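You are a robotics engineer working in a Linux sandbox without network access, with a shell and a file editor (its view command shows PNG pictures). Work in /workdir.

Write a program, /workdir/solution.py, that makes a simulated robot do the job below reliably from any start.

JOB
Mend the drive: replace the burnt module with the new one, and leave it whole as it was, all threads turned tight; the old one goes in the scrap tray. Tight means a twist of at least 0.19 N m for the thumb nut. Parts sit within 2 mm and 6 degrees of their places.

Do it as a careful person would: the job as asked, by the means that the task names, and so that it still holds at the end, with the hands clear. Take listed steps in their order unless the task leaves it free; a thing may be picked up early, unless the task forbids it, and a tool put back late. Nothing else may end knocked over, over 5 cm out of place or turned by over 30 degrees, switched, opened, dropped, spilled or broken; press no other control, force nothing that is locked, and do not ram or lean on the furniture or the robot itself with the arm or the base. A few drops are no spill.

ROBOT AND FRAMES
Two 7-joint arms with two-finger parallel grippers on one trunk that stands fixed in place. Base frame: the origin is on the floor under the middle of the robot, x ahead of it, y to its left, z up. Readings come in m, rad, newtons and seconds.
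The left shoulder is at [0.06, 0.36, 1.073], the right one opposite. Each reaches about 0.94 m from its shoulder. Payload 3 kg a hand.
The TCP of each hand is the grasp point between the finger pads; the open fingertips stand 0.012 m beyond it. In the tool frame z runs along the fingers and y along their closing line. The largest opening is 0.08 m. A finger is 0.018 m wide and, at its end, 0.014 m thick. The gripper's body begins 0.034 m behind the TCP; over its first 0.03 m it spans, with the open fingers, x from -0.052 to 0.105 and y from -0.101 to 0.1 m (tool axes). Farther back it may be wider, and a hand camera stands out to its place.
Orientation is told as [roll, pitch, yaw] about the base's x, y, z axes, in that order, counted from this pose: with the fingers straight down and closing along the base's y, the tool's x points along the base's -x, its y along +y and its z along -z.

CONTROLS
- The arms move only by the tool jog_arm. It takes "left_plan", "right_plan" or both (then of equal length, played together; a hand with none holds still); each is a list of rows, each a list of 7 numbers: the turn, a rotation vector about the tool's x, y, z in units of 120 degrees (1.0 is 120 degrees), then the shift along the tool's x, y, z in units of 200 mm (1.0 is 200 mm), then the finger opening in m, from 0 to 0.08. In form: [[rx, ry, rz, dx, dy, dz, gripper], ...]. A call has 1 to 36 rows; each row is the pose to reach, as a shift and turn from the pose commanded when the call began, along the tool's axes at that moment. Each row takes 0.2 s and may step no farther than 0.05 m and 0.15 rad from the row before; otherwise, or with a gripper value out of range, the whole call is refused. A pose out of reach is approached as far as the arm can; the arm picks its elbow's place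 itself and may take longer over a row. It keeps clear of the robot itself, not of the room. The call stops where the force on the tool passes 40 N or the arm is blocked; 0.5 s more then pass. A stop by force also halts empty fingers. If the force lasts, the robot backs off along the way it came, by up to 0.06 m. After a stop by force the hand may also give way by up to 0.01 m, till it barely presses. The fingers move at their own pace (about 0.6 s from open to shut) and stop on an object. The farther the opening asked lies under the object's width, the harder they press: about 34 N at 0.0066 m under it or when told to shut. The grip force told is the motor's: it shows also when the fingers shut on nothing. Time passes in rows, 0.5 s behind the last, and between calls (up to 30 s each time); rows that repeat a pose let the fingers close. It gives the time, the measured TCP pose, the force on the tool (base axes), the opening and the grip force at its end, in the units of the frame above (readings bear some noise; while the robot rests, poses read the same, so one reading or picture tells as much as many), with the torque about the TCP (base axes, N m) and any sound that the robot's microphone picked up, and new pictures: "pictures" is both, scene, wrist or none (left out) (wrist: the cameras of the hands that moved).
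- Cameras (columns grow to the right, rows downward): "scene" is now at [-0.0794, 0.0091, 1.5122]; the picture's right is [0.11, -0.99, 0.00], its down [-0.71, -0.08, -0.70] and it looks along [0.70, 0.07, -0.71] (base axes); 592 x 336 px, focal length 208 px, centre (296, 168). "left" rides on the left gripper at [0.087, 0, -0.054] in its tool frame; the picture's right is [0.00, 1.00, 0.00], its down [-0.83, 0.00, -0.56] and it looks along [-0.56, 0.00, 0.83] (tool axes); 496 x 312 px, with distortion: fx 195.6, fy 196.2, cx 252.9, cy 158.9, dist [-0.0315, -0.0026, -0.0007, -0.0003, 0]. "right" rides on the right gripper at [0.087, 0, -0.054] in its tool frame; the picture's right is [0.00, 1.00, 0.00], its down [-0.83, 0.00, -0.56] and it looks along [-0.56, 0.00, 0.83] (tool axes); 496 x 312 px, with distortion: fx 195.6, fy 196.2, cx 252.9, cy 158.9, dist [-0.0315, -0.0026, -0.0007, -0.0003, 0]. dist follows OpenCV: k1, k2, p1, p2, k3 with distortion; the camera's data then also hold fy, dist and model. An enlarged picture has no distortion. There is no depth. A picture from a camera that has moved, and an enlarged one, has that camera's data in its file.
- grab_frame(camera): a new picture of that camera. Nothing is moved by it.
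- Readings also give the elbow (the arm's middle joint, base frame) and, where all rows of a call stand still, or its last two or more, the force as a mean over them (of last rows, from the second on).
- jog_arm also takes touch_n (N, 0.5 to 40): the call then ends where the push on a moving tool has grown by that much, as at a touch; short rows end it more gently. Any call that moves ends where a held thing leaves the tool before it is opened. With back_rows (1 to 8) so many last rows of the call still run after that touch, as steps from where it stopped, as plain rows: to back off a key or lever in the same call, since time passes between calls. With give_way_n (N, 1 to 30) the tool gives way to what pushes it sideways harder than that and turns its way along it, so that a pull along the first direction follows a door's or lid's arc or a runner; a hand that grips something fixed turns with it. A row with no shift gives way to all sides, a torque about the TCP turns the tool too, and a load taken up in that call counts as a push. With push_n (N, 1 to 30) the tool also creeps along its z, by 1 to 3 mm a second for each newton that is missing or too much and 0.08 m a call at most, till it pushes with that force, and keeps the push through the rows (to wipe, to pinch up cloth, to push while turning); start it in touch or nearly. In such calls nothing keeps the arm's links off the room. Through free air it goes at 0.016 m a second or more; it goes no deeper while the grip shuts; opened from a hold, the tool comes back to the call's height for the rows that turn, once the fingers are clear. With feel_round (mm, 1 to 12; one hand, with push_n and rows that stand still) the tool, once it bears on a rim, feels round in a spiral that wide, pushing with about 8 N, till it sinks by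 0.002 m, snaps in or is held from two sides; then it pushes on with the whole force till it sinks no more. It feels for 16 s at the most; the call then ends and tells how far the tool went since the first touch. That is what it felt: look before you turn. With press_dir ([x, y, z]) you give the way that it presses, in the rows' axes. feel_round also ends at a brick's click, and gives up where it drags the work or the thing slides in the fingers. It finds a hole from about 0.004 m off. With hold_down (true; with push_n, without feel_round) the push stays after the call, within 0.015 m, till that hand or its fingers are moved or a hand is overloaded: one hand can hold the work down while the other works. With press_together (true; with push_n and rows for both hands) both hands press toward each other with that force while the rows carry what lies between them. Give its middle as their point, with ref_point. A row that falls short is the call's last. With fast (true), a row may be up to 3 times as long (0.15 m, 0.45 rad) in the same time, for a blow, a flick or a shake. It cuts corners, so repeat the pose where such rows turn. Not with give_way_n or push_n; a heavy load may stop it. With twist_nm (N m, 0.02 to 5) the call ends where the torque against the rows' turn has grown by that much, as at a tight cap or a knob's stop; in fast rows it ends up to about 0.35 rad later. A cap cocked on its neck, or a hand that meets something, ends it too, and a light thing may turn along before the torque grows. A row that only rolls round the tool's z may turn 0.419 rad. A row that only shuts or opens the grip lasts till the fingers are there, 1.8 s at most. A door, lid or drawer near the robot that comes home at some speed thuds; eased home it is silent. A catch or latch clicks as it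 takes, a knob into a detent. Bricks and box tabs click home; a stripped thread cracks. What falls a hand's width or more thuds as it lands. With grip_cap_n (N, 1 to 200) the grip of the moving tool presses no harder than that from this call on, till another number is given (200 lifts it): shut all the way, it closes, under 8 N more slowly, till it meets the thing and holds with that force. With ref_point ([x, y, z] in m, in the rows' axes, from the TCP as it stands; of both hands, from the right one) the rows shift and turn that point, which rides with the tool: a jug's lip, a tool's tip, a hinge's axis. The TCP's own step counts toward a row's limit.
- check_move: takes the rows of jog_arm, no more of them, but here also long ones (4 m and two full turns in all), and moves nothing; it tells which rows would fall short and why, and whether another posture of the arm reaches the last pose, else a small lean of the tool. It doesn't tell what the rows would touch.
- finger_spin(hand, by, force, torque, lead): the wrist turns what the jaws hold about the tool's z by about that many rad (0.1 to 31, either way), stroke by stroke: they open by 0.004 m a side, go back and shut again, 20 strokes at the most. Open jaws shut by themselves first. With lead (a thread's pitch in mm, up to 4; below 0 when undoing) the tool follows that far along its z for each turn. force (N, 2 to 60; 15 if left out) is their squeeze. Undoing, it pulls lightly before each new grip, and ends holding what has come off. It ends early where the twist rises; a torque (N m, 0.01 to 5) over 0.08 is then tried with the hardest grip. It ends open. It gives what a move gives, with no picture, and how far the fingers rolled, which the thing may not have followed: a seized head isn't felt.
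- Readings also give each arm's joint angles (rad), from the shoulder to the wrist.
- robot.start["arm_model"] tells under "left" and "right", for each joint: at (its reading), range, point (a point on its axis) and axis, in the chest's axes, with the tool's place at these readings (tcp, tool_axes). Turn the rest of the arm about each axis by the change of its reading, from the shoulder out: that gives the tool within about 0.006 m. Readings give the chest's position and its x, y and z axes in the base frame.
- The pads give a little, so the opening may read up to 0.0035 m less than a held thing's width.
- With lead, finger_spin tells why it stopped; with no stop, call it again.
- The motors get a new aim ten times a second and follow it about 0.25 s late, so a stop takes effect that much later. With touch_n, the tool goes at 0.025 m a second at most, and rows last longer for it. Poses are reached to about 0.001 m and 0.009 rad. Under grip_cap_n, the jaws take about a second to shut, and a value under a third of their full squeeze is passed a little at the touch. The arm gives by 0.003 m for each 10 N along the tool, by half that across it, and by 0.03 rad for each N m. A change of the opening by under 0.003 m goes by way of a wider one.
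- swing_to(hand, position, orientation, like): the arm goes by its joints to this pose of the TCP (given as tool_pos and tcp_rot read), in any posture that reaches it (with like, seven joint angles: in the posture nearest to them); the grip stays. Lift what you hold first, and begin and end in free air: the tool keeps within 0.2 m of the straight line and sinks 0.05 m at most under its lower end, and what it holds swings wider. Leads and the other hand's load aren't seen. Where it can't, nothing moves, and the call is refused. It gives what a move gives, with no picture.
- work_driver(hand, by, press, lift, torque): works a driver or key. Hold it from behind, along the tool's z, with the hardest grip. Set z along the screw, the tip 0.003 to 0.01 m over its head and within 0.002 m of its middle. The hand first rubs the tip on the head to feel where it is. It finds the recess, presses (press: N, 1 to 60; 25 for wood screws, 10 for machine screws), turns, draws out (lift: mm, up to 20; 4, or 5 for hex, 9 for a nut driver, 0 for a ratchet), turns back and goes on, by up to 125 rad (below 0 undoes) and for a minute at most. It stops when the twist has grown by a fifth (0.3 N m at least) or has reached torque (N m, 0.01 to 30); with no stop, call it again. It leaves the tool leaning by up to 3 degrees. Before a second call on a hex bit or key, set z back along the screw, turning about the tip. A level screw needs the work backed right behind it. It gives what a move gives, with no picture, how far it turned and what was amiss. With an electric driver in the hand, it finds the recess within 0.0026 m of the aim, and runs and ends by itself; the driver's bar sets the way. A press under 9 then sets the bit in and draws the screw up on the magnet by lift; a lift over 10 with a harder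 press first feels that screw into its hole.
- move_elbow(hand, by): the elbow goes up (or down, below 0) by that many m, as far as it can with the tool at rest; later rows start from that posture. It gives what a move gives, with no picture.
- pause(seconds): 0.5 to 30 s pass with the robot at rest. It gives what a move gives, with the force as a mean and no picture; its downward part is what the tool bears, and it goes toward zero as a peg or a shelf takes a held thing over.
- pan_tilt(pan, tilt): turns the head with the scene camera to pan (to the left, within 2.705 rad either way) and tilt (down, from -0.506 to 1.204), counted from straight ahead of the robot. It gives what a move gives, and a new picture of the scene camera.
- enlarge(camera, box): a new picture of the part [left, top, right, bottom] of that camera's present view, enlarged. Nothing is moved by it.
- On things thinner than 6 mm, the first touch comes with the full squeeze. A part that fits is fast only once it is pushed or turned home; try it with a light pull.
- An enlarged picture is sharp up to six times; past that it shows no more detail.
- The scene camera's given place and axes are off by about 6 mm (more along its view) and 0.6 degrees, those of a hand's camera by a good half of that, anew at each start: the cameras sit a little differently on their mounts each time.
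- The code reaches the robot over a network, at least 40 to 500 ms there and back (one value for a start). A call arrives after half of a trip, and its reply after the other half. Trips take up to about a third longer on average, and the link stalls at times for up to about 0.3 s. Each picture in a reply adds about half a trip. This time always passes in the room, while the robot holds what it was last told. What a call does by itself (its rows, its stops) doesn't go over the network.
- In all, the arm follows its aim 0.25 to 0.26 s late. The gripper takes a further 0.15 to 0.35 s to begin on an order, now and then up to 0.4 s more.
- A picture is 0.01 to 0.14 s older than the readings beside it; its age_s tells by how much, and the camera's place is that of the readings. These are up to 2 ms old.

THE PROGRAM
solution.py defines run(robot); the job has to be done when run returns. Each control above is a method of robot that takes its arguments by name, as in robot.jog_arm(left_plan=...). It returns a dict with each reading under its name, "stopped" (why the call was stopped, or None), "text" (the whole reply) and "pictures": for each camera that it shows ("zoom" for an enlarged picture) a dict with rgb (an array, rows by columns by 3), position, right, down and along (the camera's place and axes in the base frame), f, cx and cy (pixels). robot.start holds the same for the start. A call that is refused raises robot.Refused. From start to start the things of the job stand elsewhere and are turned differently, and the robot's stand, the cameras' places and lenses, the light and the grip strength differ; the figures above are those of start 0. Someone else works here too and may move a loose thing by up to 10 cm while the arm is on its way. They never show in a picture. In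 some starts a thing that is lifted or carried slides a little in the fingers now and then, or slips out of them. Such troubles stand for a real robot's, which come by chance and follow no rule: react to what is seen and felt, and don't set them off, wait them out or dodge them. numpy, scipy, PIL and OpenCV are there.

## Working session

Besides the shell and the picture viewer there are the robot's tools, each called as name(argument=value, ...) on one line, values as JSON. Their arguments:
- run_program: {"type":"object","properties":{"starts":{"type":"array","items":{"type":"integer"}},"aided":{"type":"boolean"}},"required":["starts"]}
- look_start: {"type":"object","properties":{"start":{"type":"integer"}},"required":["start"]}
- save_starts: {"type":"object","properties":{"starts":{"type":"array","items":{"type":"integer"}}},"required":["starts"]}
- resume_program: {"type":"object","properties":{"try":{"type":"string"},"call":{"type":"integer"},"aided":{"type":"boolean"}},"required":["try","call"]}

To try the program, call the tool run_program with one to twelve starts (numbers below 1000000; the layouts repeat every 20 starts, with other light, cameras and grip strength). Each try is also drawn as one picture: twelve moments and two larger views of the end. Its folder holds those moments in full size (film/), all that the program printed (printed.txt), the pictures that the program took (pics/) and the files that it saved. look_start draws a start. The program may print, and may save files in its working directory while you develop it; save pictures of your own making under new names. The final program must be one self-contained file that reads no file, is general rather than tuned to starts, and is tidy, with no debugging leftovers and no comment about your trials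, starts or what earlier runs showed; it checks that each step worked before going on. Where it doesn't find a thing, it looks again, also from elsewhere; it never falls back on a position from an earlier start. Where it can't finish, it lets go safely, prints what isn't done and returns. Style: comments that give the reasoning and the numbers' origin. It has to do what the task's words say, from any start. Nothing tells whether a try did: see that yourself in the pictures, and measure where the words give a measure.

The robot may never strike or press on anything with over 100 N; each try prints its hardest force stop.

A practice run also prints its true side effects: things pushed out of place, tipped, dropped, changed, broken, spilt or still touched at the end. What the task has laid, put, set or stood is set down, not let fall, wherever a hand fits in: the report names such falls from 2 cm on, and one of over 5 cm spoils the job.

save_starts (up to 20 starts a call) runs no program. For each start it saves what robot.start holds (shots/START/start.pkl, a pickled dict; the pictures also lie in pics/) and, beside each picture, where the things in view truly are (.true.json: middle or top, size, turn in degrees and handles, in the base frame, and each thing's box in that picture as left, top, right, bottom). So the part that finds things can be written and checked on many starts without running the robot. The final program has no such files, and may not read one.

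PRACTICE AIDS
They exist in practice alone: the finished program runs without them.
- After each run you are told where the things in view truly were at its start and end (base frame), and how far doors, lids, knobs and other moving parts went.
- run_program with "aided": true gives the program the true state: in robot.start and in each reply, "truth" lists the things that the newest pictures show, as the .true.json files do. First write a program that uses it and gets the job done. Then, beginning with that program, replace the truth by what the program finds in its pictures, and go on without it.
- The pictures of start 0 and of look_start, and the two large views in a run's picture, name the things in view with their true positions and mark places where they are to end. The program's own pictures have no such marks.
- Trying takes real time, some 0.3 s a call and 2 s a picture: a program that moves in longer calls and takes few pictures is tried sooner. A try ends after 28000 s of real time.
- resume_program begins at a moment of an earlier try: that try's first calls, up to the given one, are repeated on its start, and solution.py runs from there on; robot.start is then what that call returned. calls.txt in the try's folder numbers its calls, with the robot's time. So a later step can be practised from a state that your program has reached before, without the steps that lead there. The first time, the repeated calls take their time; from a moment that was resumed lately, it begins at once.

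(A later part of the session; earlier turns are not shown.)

```bash
cd /workdir; cat src/c_eye.py src/e_bench.py
```

```text
# ---------------------------------------------------------------- pictures

MAT_RGB = np.array([115, 170, 140])  # the mat in even light; it is the white balance's reference
FAINT_EDGE = 0.03  # an edge this strong counts half; the cameras' grain stays well under it

# Hue (degrees), saturation and value ranges in a balanced picture.
COLOURS = {
    "green": ((105, 185), (0.12, 0.5), (0.2, 9)),
    "yellow": ((36, 68), (0.4, 1), (0.25, 9)),
    "blue": ((200, 255), (0.3, 1), (0.15, 9)),
    "red": ((-15, 13), (0.45, 1), (0.25, 9)),
    "copper": ((13, 36), (0.45, 1), (0.42, 9)),
    "pink": ((-40, 15), (0.08, 0.42), (0.5, 9)),
    "pale": ((0, 360), (0, 0.17), (0.3, 9)),
    "dark": ((0, 360), (0, 1), (0, 0.38)),
}


def sample(image, pixels, how=cv2.INTER_LINEAR):
    """The image's values at a table (rows x columns x 2) of pixel places; 0 outside."""
    return cv2.remap(image, np.float32(pixels), None, how)


def hull_mask(size, outlines):
    """A picture of the given (width, height) that is 1 within the hull of each set of pixels."""
    mask = np.zeros(size[::-1], np.uint8)
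    for pixels in outlines:
        cv2.fillConvexPoly(mask, cv2.convexHull(np.int32(np.round(pixels))), 1)
    return mask


class Camera:
    """A camera's geometry; mount is the true camera's pose in the told camera's frame."""

    def __init__(self, picture, mount):
        axes = np.column_stack([picture["right"], picture["down"], picture["along"]])
        self.told = frame(picture["position"], Rotation.from_matrix(axes).as_matrix())
        self.mount = mount
        self.focal = np.array([picture["f"], picture.get("fy", picture["f"])])
        self.centre = np.array([picture["cx"], picture["cy"]]) - 0.5  # told from the picture's corner
        self.dist = picture.get("dist", np.zeros(5))
        self.size = np.array(picture["rgb"].shape[1::-1])

    @property
    def pose(self):
        return self.told @ self.mount

    @property
    def eye(self):
        return self.pose[:3, 3]

    def project(self, points):
        local = carry(inv(self.pose), points)
        depth = np.maximum(local[..., 2], 0.01)
        x, y = local[..., 0] / depth, local[..., 1] / depth
        k1, k2, p1, p2, _ = self.dist
        r2 = np.minimum(x * x + y * y, 3.5)  # the lens's formula folds back beyond the picture
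        radial = 1 + k1 * r2 + k2 * r2 * r2
        bent = np.stack([x * radial + 2 * p1 * x * y + p2 * (r2 + 2 * x * x),
                         y * radial + 2 * p2 * x * y + p1 * (r2 + 2 * y * y)], -1)
        return self.centre + self.focal * bent

    def scale(self, points):
        """Pixels per m at these points."""
        return self.focal[0] / np.maximum(carry(inv(self.pose), points)[..., 2], 0.01)

    def normals(self, points, tangents):
        along = self.project(points + tangents * 1e-4) - self.project(points)
        return along[:, ::-1] * (1, -1) / (length(along)[:, None] + 1e-12)


class View(Camera):
    """A picture with its camera."""

    def __init__(self, picture, mount, balance=1.0):
        super().__init__(picture, mount)
        self.rgb = np.float32(picture["rgb"] * balance / 255)
        self.hsv = cv2.cvtColor(cv2.GaussianBlur(self.rgb, (0, 0), 0.7), cv2.COLOR_RGB2HSV)
        self.hand = []  # (shape, pose) of the fingers and of what they hold
        self.others = []  # the same for all else that may stand in the way
        # The structure tensor tells how strong an edge of any given direction is. The root
        # lifts the faint edges on the black parts.
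        smooth = cv2.GaussianBlur(np.sqrt(self.rgb / self.rgb.mean() + 0.02), (0, 0), 0.7)
        gx, gy = (cv2.Scharr(smooth, cv2.CV_32F, *way) / 32 for way in ((1, 0), (0, 1)))
        self.tensor = np.dstack([(gx * gx - gy * gy).sum(2), (2 * gx * gy).sum(2)])

    def coloured(self, *names):
        """A picture that is 1 where one of these colours is."""
        hue, saturation, value = np.moveaxis(self.hsv, 2, 0)
        found = np.zeros(hue.shape, bool)
        for (h0, h1), (s0, s1), (v0, v1) in (COLOURS[name] for name in names):
            found |= (((hue - h0) % 360 <= h1 - h0) & (s0 <= saturation) & (saturation <= s1)
                      & (v0 <= value) & (value <= v1))
        return np.float32(found)

    def shows(self, points, bodies=()):
        pixels = self.project(points)
        seen = ((pixels > 3) & (pixels < self.size - 4)).all(-1)
        for shape, pose in [*bodies, *self.hand, *self.others]:
            seen[seen] = ~shape.hides(pose, points[seen], self.eye)
        return seen

    def edges(self, bodies):
        """The points of the bodies' edges that the picture should show, their directions and their weights.

        Points that fall together in the picture share one weight, or a face seen edge-on would count most.
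        """
        parts = [shape.outline(pose, self.eye) for shape, pose in bodies]
        points, tangents = (np.vstack(part) for part in zip(*parts))
        seen = self.shows(points, bodies)
        cells = self.project(points[seen]) // max(1.5, 1.5 * MM * self.scale(points.mean(0)))
        _, cell, crowd = np.unique(cells @ (1, 10000), return_inverse=True, return_counts=True)
        return points[seen], tangents[seen], 1 / crowd[cell]

    def nearest_edges(self, points, normals, slack):
        """For each point: pixels along its normal to the likeliest edge, and how well that fits (0 to 1)."""
        sigma = np.maximum(slack * self.scale(points), 0.7)[:, None]
        steps = spread(min(2.5 * sigma.max() + 1, 40), 0.5)
        across = sample(self.tensor, self.project(points)[:, None] + steps[:, None] * normals[:, None])
        nx, ny = normals.T[..., None]
        energy = np.maximum(across[..., 0] * (nx * nx - ny * ny) + across[..., 1] * 2 * nx * ny, 0)
        before, here, after = energy[:, :-4], energy[:, 2:-2], energy[:, 4:]
        peak = (here > energy[:, 1:-3]) & (here >= energy[:, 3:-1])
        between = (after - before) / (2 * (2 * here - before - after) + 1e-12)
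        offset = steps[2:-2] + np.clip(between, -0.5, 0.5)
        fit = peak * here / (here + FAINT_EDGE ** 2) * np.exp(-0.5 * (offset / sigma) ** 2)
        best = np.arange(len(points)), fit.argmax(1)
        return offset[best], fit[best]

    def edge_maps(self, blur):
        """For eight directions of the normal: how near each pixel is to such an edge."""
        maps = []
        for angle in np.arange(8) * np.pi / 4:
            energy = np.maximum(self.tensor @ np.float32([np.cos(angle), np.sin(angle)]) - 0.5 * length(self.tensor), 0)
            near = cv2.dilate(energy / (energy + FAINT_EDGE ** 2), np.ones((2 * int(blur / 2) + 1,) * 2))
            near = cv2.GaussianBlur(near, (0, 0), blur / 2)
            maps.append(near - 0.5 * cv2.blur(near, (int(8 * blur) + 3,) * 2))  # clutter counts less
        return np.pad(maps, ((0, 0), (1, 1), (1, 1)))


# ---------------------------------------------------------------- fitting shapes to pictures

Fit = namedtuple("Fit", "share count pose")  # the share of so many edge points that the pictures bear out
NO_FIT = Fit(0.0, 1e9, np.eye(4))


def evidence(fit):
    """How far a fit stands out from chance, which bears out a fifth of any edges."""
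    return (fit.share - 0.2) * np.sqrt(fit.count)


def placed(parts, pose):
    return [(shape, pose @ where) for shape, where in parts]


def scan(views, parts, poses, shifts, step, keep):
    """Try each pose at each shift, step apart. Returns the best few poses that differ from each other."""
    charts = [view.edge_maps(max(1.0, 0.6 * step * view.scale(poses[0][:3, 3]))) for view in views]
    tries = []
    for pose in poses:
        scores, count = np.zeros(len(shifts)), 0.0
        for view, maps in zip(views, charts):
            points, tangents, weights = view.edges(placed(parts, pose))
            if len(points) >= 20:
                some = np.linspace(0, len(points) - 1, min(len(points), 60 + 100 // len(views))).astype(int)
                nx, ny = view.normals(points[some], tangents[some]).T
                way = np.round(np.arctan2(ny, nx) * 8 / np.pi).astype(int) % 8
                pixels = np.clip(view.project(points[some] + shifts[:, None]) + 1.5, 0, view.size + 1).astype(int)
                scores += np.average(maps[way, pixels[..., 1], pixels[..., 0]], 1, weights[some]) * weights.sum()
                count += weights.sum()
        if count:
            tries += [((scores[k] - 0.1 * count) / np.sqrt(count), pose, shifts[k]) for k in np.argsort(-scores)[:8]]
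    best = []
    for _, pose, shift in sorted(tries, key=lambda entry: -entry[0]):
        if all(np.any(np.array(apart(frame(shift) @ pose, other)) > (1.5 * step, 12 * DEG)) for other in best):
            best.append(frame(shift) @ pose)
            if len(best) == keep:
                break
    return best


def twist_rows(points, pulls, about):
    """How far small turns and shifts of the frame about move the points along the pulls."""
    return np.hstack([np.cross(points - about[:3, 3], pulls) @ about[:3, :3], pulls @ about[:3, :3]])


def nudged(pose, twist):
    return pose @ frame(twist[3:]) @ turn(twist[:3])


def refine(views, parts, pose, freedom, axes=None, slack=1.5 * MM, mount_freedom=np.zeros(6)):
    """Slide the parts, (shape, place in pose) each, onto the pictures' edges by Gauss-Newton steps.

    freedom is the expected error of pose: three turns and three shifts, in the given axes or else the
    base's. With mount_freedom the camera's mount is fitted too. Edges are first sought within slack, in
    the end within 0.3 mm.
    """
    about = frame(pose[:3, 3], None if axes is None else axes[:3, :3])
    place = inv(about) @ pose
    prior = np.concatenate([freedom, mount_freedom])
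    total = np.zeros(12)
    for slack in np.geomspace(slack, 0.3 * MM, 2 + int(2 * np.log(slack / (0.3 * MM)))):
        edges = [(view, *view.edges(placed(parts, about @ place))) for view in views]
        edges = [(view, carry(inv(about), points), tangents @ about[:3, :3], weights)
                 for view, points, tangents, weights in edges if len(points) >= 20]
        if not edges:
            return NO_FIT
        for _ in range(3):
            rows, offsets, fits = [], [], []
            for view, points, tangents, weights in edges:
                points = carry(about, points)
                pixels, scale = view.project(points), view.scale(points)
                normals = view.normals(points, tangents @ about[:3, :3].T)
                offset, fit = view.nearest_edges(points, normals, slack)
                pulls = np.stack([((view.project(points + 1e-5 * axis) - pixels) * normals).sum(1)
                                  for axis in np.eye(3)], 1) / (1e-5 * scale[:, None])
                rows.append(np.hstack([twist_rows(points, pulls, about), -twist_rows(points, pulls, view.pose)]))
                offsets.append(offset / scale)
                fits.append(fit * weights)
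            rows, offsets, fits = np.vstack(rows) * prior, np.concatenate(offsets), np.concatenate(fits)
            weighted = rows.T * fits / (1.5 * slack) ** 2
            step = np.linalg.solve(weighted @ rows + np.eye(12), weighted @ offsets - total)
            total += step
            about = nudged(about, (step * prior)[:6])
            for view in views:
                view.mount = nudged(view.mount, (step * prior)[6:])
    count = sum(weights.sum() for *_, weights in edges)
    return Fit(fits.sum() / (count + 10), count, about @ place)


# ---------------------------------------------------------------- the things and the bench

class Thing:
    """Something of the job. Its pose is kept relative to its carrier: the drive, the tray, the hand or none."""

    def __init__(self, name, shape, size, colours, symmetry=2):
        self.name, self.shape, self.size = name, shape, np.array(size) * MM
        self.colours = self.top_colours = colours
        self.symmetry = symmetry  # how often it looks the same in a full turn; 0 if it is round
        self.carrier, self.local, self.lost = None, None, False

    @property
    def pose(self):
        return self.local if self.carrier is None else self.carrier.pose @ self.local

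    @property
    def middle(self):
        return carry(self.pose, UP * self.size[2] / 2)

    def put(self, pose, carrier=None):
        self.carrier, self.lost = carrier, False
        self.local = pose if carrier is None else inv(carrier.pose) @ pose

    def lose(self):
        self.put(self.pose)
        self.lost = True

    def filling(self, step):
        """Points all through its box, in its own frame."""
        xs, ys, zs = (np.linspace(-side / 2, side / 2, 2 + int(side / step)) for side in self.size)
        return grid(xs, ys, zs + self.size[2] / 2)

    @lru_cache(maxsize=1000)
    def laid(self, heading, angle):
        """Its pose when tipped by angle about a level axis of its own (in degrees), resting on the origin."""
        tipped = turn(np.array([np.cos(heading * DEG), np.sin(heading * DEG), 0]) * angle * DEG) @ frame(-UP * self.size[2] / 2)
        return raised(tipped, -self.shape.lowest(tipped))


class Part(Thing):
    """A thing that the hand takes. seat is its place in the drive, grips are tool poses in its own frame.

    The pads hold it by its core: length and width, and lower and upper end, in mm.
    """

    def __init__(self, name, shape, size, colours, seat, grips, core, symmetry=2):
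        super().__init__(name, shape, size, colours, symmetry)
        self.seat, self.grips, self.core = seat, grips, np.array(core) * MM
        self.width, self.is_scrap = self.core[0], False  # scrap may lie upside down

    def loose_grips(self):
        """Grips for it however it lies: (tool pose in its frame, width between the pads, area held in m2)."""
        pad = grid(spread(8 * MM, 2 * MM), [0], np.arange(-5, 12, 2) * MM)
        dx, dy, low, high = self.core
        for quarter in np.arange(0, 4, 1 if self.symmetry else 0.25):
            face, width = ((dy, dx) if quarter % 2 else (dx, dy)) if self.symmetry else (dx / 2, dx)
            middle = standing(UP * (low + high) / 2, quarter * np.pi / 2)
            half, slope = np.array([face, high - low]) / 2, np.arcsin((self.pose @ middle)[2, 1])
            if abs(slope) > 20 * DEG:
                continue
            for lean in np.array([-55, -50, -40, -25, -10, 0, 10, 20, 30, 35]) * DEG:
                axes = (inv(self.pose @ middle) @ tool((0, 0, 0), yaw_of(self.pose @ middle), lean, slope))[:3, :3]
                for bite in grid(spread(half[0] + 4 * MM, 4 * MM), [0], spread(half[1] + 4 * MM, 2 * MM)):
                    grip = frame(bite, axes) @ frame((0, 0, -8 * MM))
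                    area = np.all(np.abs(carry(grip, pad)[:, ::2]) < half, 1).sum() * (2 * MM) ** 2
                    if area > 45 * MM ** 2:
                        yield middle @ grip, width, area

    def rest(self, grip):
        """How it is best set down from a grip: (cost, its pose as it touches z = 0, its pose once it has settled).

        The hand leans by some 80 degrees in all before it meets the bench, and a part tips the last 10 by
        itself. So it gets a quarter turn nearer to upright each time. Each quarter that is left costs 1.
        """
        line, options = round(yaw_of(grip) / DEG) + 90, []  # the closing line's heading in its frame
        for quarters in (0, 1, -1, 2):
            settled = self.laid(line, 90 * quarters)
            left = 0 if quarters == 2 and self.is_scrap else abs(quarters)
            left += 3 * (np.abs(settled[2, :3]) @ self.size > 0.06)  # a layer can't stand on its lug
            for short in (0, -5, 5, -10, 10):
                touching = self.laid(line, 90 * quarters + short)
                pose = touching @ grip
                scrape = max(0, 1.2 * MM - (hand_cloud(self.width) @ pose[2, :3]).min() - pose[2, 3])
                sags = max(0, 119 * DEG - tilt_of(pose))  # beyond 60 degrees the wrist comes near the bench
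                options.append((left + abs(short) / 50 + 2000 * scrape + 20 * sags, touching, settled))
        return min(options, key=lambda option: option[0])


def module(name, colours, sides=()):
    # The studs are in the way of an upright hand. So it takes the module's near end, the fingertips
    # 14 mm from the middle and 7 mm over the foot (the socket is 4 high), and leans away from the studs.
    grips = [backed(tool((0, 0, 6.8 * MM), yaw, 17 * DEG), 14.2 * MM, 0) @ frame((0, 0, -12 * MM))
             for yaw in (np.pi / 2, -np.pi / 2)]
    part = Part(name, module_shape(), (40, 32, 14), colours, frame(UP * BOARD_TOP * MM), grips, (40, 32, 0, 12.4))
    part.colours = colours + sides
    return part


def layer(name, shape, height, colours, foot, grip_height):
    grips = [tool((0, 0, grip_height * MM), yaw) for yaw in (0, np.pi)]
    return Part(name, shape, (88, 50, height), colours, frame(UP * foot * MM), grips, (50, 50, 0, height))


def thumb_nut(name, side):
    # The fingertips stay 4 mm over the foot, clear of the guard. The rim grips as eight flats; on a tight
    # nut a corner points along the drive.
    grips = [tool((0, 0, 16 * MM), flat * np.pi / 4) for flat in range(8)]
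    seat = standing(np.array([STUD_X * side, 0, 83]) * MM, np.pi / 8)
    return Part(name, nut_shape(), (26, 26, 15), ("pale", "dark"), seat, grips, (24.5, 24.5, 5.4, 15), symmetry=0)


class Bench:
    """The bench from above, in cells of 2 mm: where there is free mat, and how high things stand."""

    CELL = 2 * MM
    CORNER = np.array([0.1, -0.6])
    SIZE = (560, 700)

    def __init__(self):
        xs, ys = (corner + np.arange(count) * self.CELL for corner, count in zip(self.CORNER, self.SIZE))
        self.places = np.dstack([*np.meshgrid(xs, ys), np.full(self.SIZE[::-1], BENCH)])
        self.mat = self.top = np.zeros(self.SIZE[::-1], bool)
        self.strangers = np.zeros(self.SIZE[::-1], np.float32)

    def cells(self, points):
        return (points[..., :2] - self.CORNER) / self.CELL

    def at(self, chart, points):
        column, row = np.moveaxis(np.clip(self.cells(points) + 0.5, 0, np.array(self.SIZE) - 1).astype(int), -1, 0)
        return chart[row, column]

    def chart(self, view, image, height=0.0):
        """The image laid on a level plane at that height over the bench."""
        return sample(image, view.project(self.places + UP * height))

    def distance(self, region):
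        """For each cell of the region, the way to the nearest cell outside it."""
        return cv2.distanceTransform(np.uint8(region), cv2.DIST_L2, 5) * self.CELL

    def see_mat(self, views):
        """The mat is the largest green patch, and the bench top is the rectangle round it."""
        green = np.any([self.chart(view, view.coloured("green")) > 0.7 for view in views], 0)
        count, labels, stats, _ = cv2.connectedComponentsWithStats(
            cv2.morphologyEx(np.uint8(green), cv2.MORPH_OPEN, np.ones((3, 3))))
        if count < 2 or stats[1:, cv2.CC_STAT_AREA].max() * self.CELL ** 2 < 0.03:
            return False
        self.mat = labels == 1 + stats[1:, cv2.CC_STAT_AREA].argmax()
        self.corners = cv2.boxPoints(cv2.minAreaRect(cv2.findNonZero(np.uint8(self.mat))))
        self.top = hull_mask(self.SIZE, [self.corners]) > 0
        return True

    def see_strangers(self, views, bodies):
        """Whatever covers the mat and is none of the bodies gets a height that is on the safe side.

        Such things (leaflets that lean back, a reel stand) are at most 0.27 m high and rise
        by less than 2 in 1 from 0.04 m at their foot.
        """
        hulls = [hull for shape, pose in bodies for hull in shape.hulls(pose)]
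        shadows = [self.cells(view.eye + (hull - view.eye) * ((BENCH - view.eye[2]) / (hull[:, 2:] - view.eye[2])))
                   for view in views for hull in hulls]
        known = cv2.dilate(hull_mask(self.SIZE, shadows), np.ones((9, 9))) > 0
        covered = cv2.morphologyEx(np.uint8(self.top & ~self.mat & ~known), cv2.MORPH_OPEN, np.ones((11, 11))) > 0
        self.strangers = np.minimum(0.04 + 2 * self.distance(covered | ~self.top), 0.27) * covered

    def relief(self, bodies, margin):
        """The height of everything, each thing widened by margin."""
        chart = np.full(self.SIZE[::-1], BENCH, np.float32)
        for hull in sorted((hull for shape, pose in bodies for hull in shape.hulls(pose)), key=lambda h: h[:, 2].max()):
            cv2.fillConvexPoly(chart, cv2.convexHull(np.int32(np.round(self.cells(hull)))), float(hull[:, 2].max()))
        return cv2.dilate(np.maximum(chart, BENCH + self.strangers), np.ones((2 * round(margin / self.CELL) + 1,) * 2))

    def headroom(self, relief, points):
        return (points[:, 2] - self.at(relief, points)).min()
```

```bash
cd /workdir; ls runs; for r in 027_start8 027_start19; do echo == $r; grep -n "> tighten\|> screw_on\|> fit\|> finish" runs/$r/log.txt; done; cat dev/x_tw.py
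```

```text
002_start1
003_start1
004_start1
005_start1
006_start0
006_start14
006_start15
006_start17
006_start19
006_start2
006_start3
006_start4
006_start5
006_start6
006_start8
006_start9
007_start0
007_start17
007_start19
007_start3
008_start3
009_start3
010_start3
011_start3
012_start21
012_start22
012_start24
012_start25
012_start26
012_start27
012_start28
012_start29
012_start30
012_start31
012_start32
012_start33
013_start3
014_start3
015_start3
016_start3
017_start3
018_start3
019_start3
020_start3
021_start3
022_start3
023_start1
023_start2
023_start3
023_start7
024_start10
024_start12
024_start2
024_start3
025_start0
025_start3
025_start5
025_start6
026_start19
026_start3
026_start5
026_start6
027_start0
027_start19
027_start5
027_start8
028_start13
028_start2
028_start5
028_start7
029_start13
029_start2
029_start5
029_start7
== 027_start8
550: 642.3 #252 > fit new module
626: 724.3 #286 > fit heat sink
682: 771.1 #314 > fit fan
720: 802.1 #332 > fit fan
788: 897.5 #362 > fit finger guard
836: 936.6 #386 > screw_on first nut
965:1073.4 #449 > screw_on second nut
1076:1191.0 #503 > tighten second nut
1130:1255.9 #555 > tighten first nut
1156:1286.0 #571 > finish
== 027_start19
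349: 379.6 #181 > fit new module
400: 413.7 #206 > fit heat sink
483: 505.1 #246 > fit fan
554: 583.1 #279 > fit finger guard
593: 607.3 #298 > fit finger guard
645: 669.0 #324 > fit finger guard
703: 738.1 #352 > screw_on first nut
759: 789.5 #376 > screw_on first nut
873: 880.7 #428 > screw_on first nut
924: 913.3 #452 > screw_on first nut
1045:1024.5 #511 > screw_on second nut
1157:1123.9 #566 > tighten second nut
1206:1167.5 #613 > tighten first nut
1230:1188.4 #627 > finish


def _sweep(job, angles, tag, stop=None):
    out = []
    for a in angles:
        job.hand.roll(a, 0.0, PITCH); r = _S['last']
        _S['ang'] += a
        out.append('%.2f:%.2f/%.0f/%.1f' % (_S['ang'], job.hand.twist, r['left_ft_force'][2], job.hand.gap * 1e3))
        if stop and (job.hand.twist > stop or job.hand.gap > _S['gap'] + 0.0008): break
    L('SWEEP', tag, ' '.join(out))
def _hold(job, nut, wrist, press):
    job.straddle(nut, wrist); job.find_flats(WRIST_MIDDLE); job.hand.grip(0.0); job.hand.advance(press); _S['ang'] = 0; _S['gap'] = job.hand.gap
    L('SWEEP hold', nut.name, 'grip force', _S['last']['left_gripper_force'], 'drive', _p(job.drive.pose))
def _free(job, press):
    job.hand.advance(-press); job.hand.grip(NUT_OPEN); job.go(raised(job.hand.pose, 0.03), step=0.01)
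def _run(robot):
    job = Job(robot); job.get_bearings(); a, b = job.nuts; P = 4.5 * MM
    _hold(job, a, -2.8, P)
    _sweep(job, [-0.1] * 10 + [-0.3] * 10, 'A undo (other tight)')
    _sweep(job, [0.3] * 10 + [0.07] * 25, 'A redo', 0.62)
    _sweep(job, [-0.4] * 10, 'A undo again')
    _free(job, P)
    _hold(job, b, -2.4, P)
    _sweep(job, [-0.1] * 10 + [-0.3] * 4, 'B undo (other loose)')
    _sweep(job, [0.3] * 4 + [0.07] * 25, 'B redo', 0.62)
    _free(job, P)
    _hold(job, a, 1.6, P)
    _sweep(job, [0.3] * 9 + [0.07] * 28, 'A tighten', 0.62)
    _free(job, P)
    job.hover(job.drive, yaw_of(job.hand.pose)); job.find_drive(); L('SWEEP end drive', _p(job.drive.pose))
```

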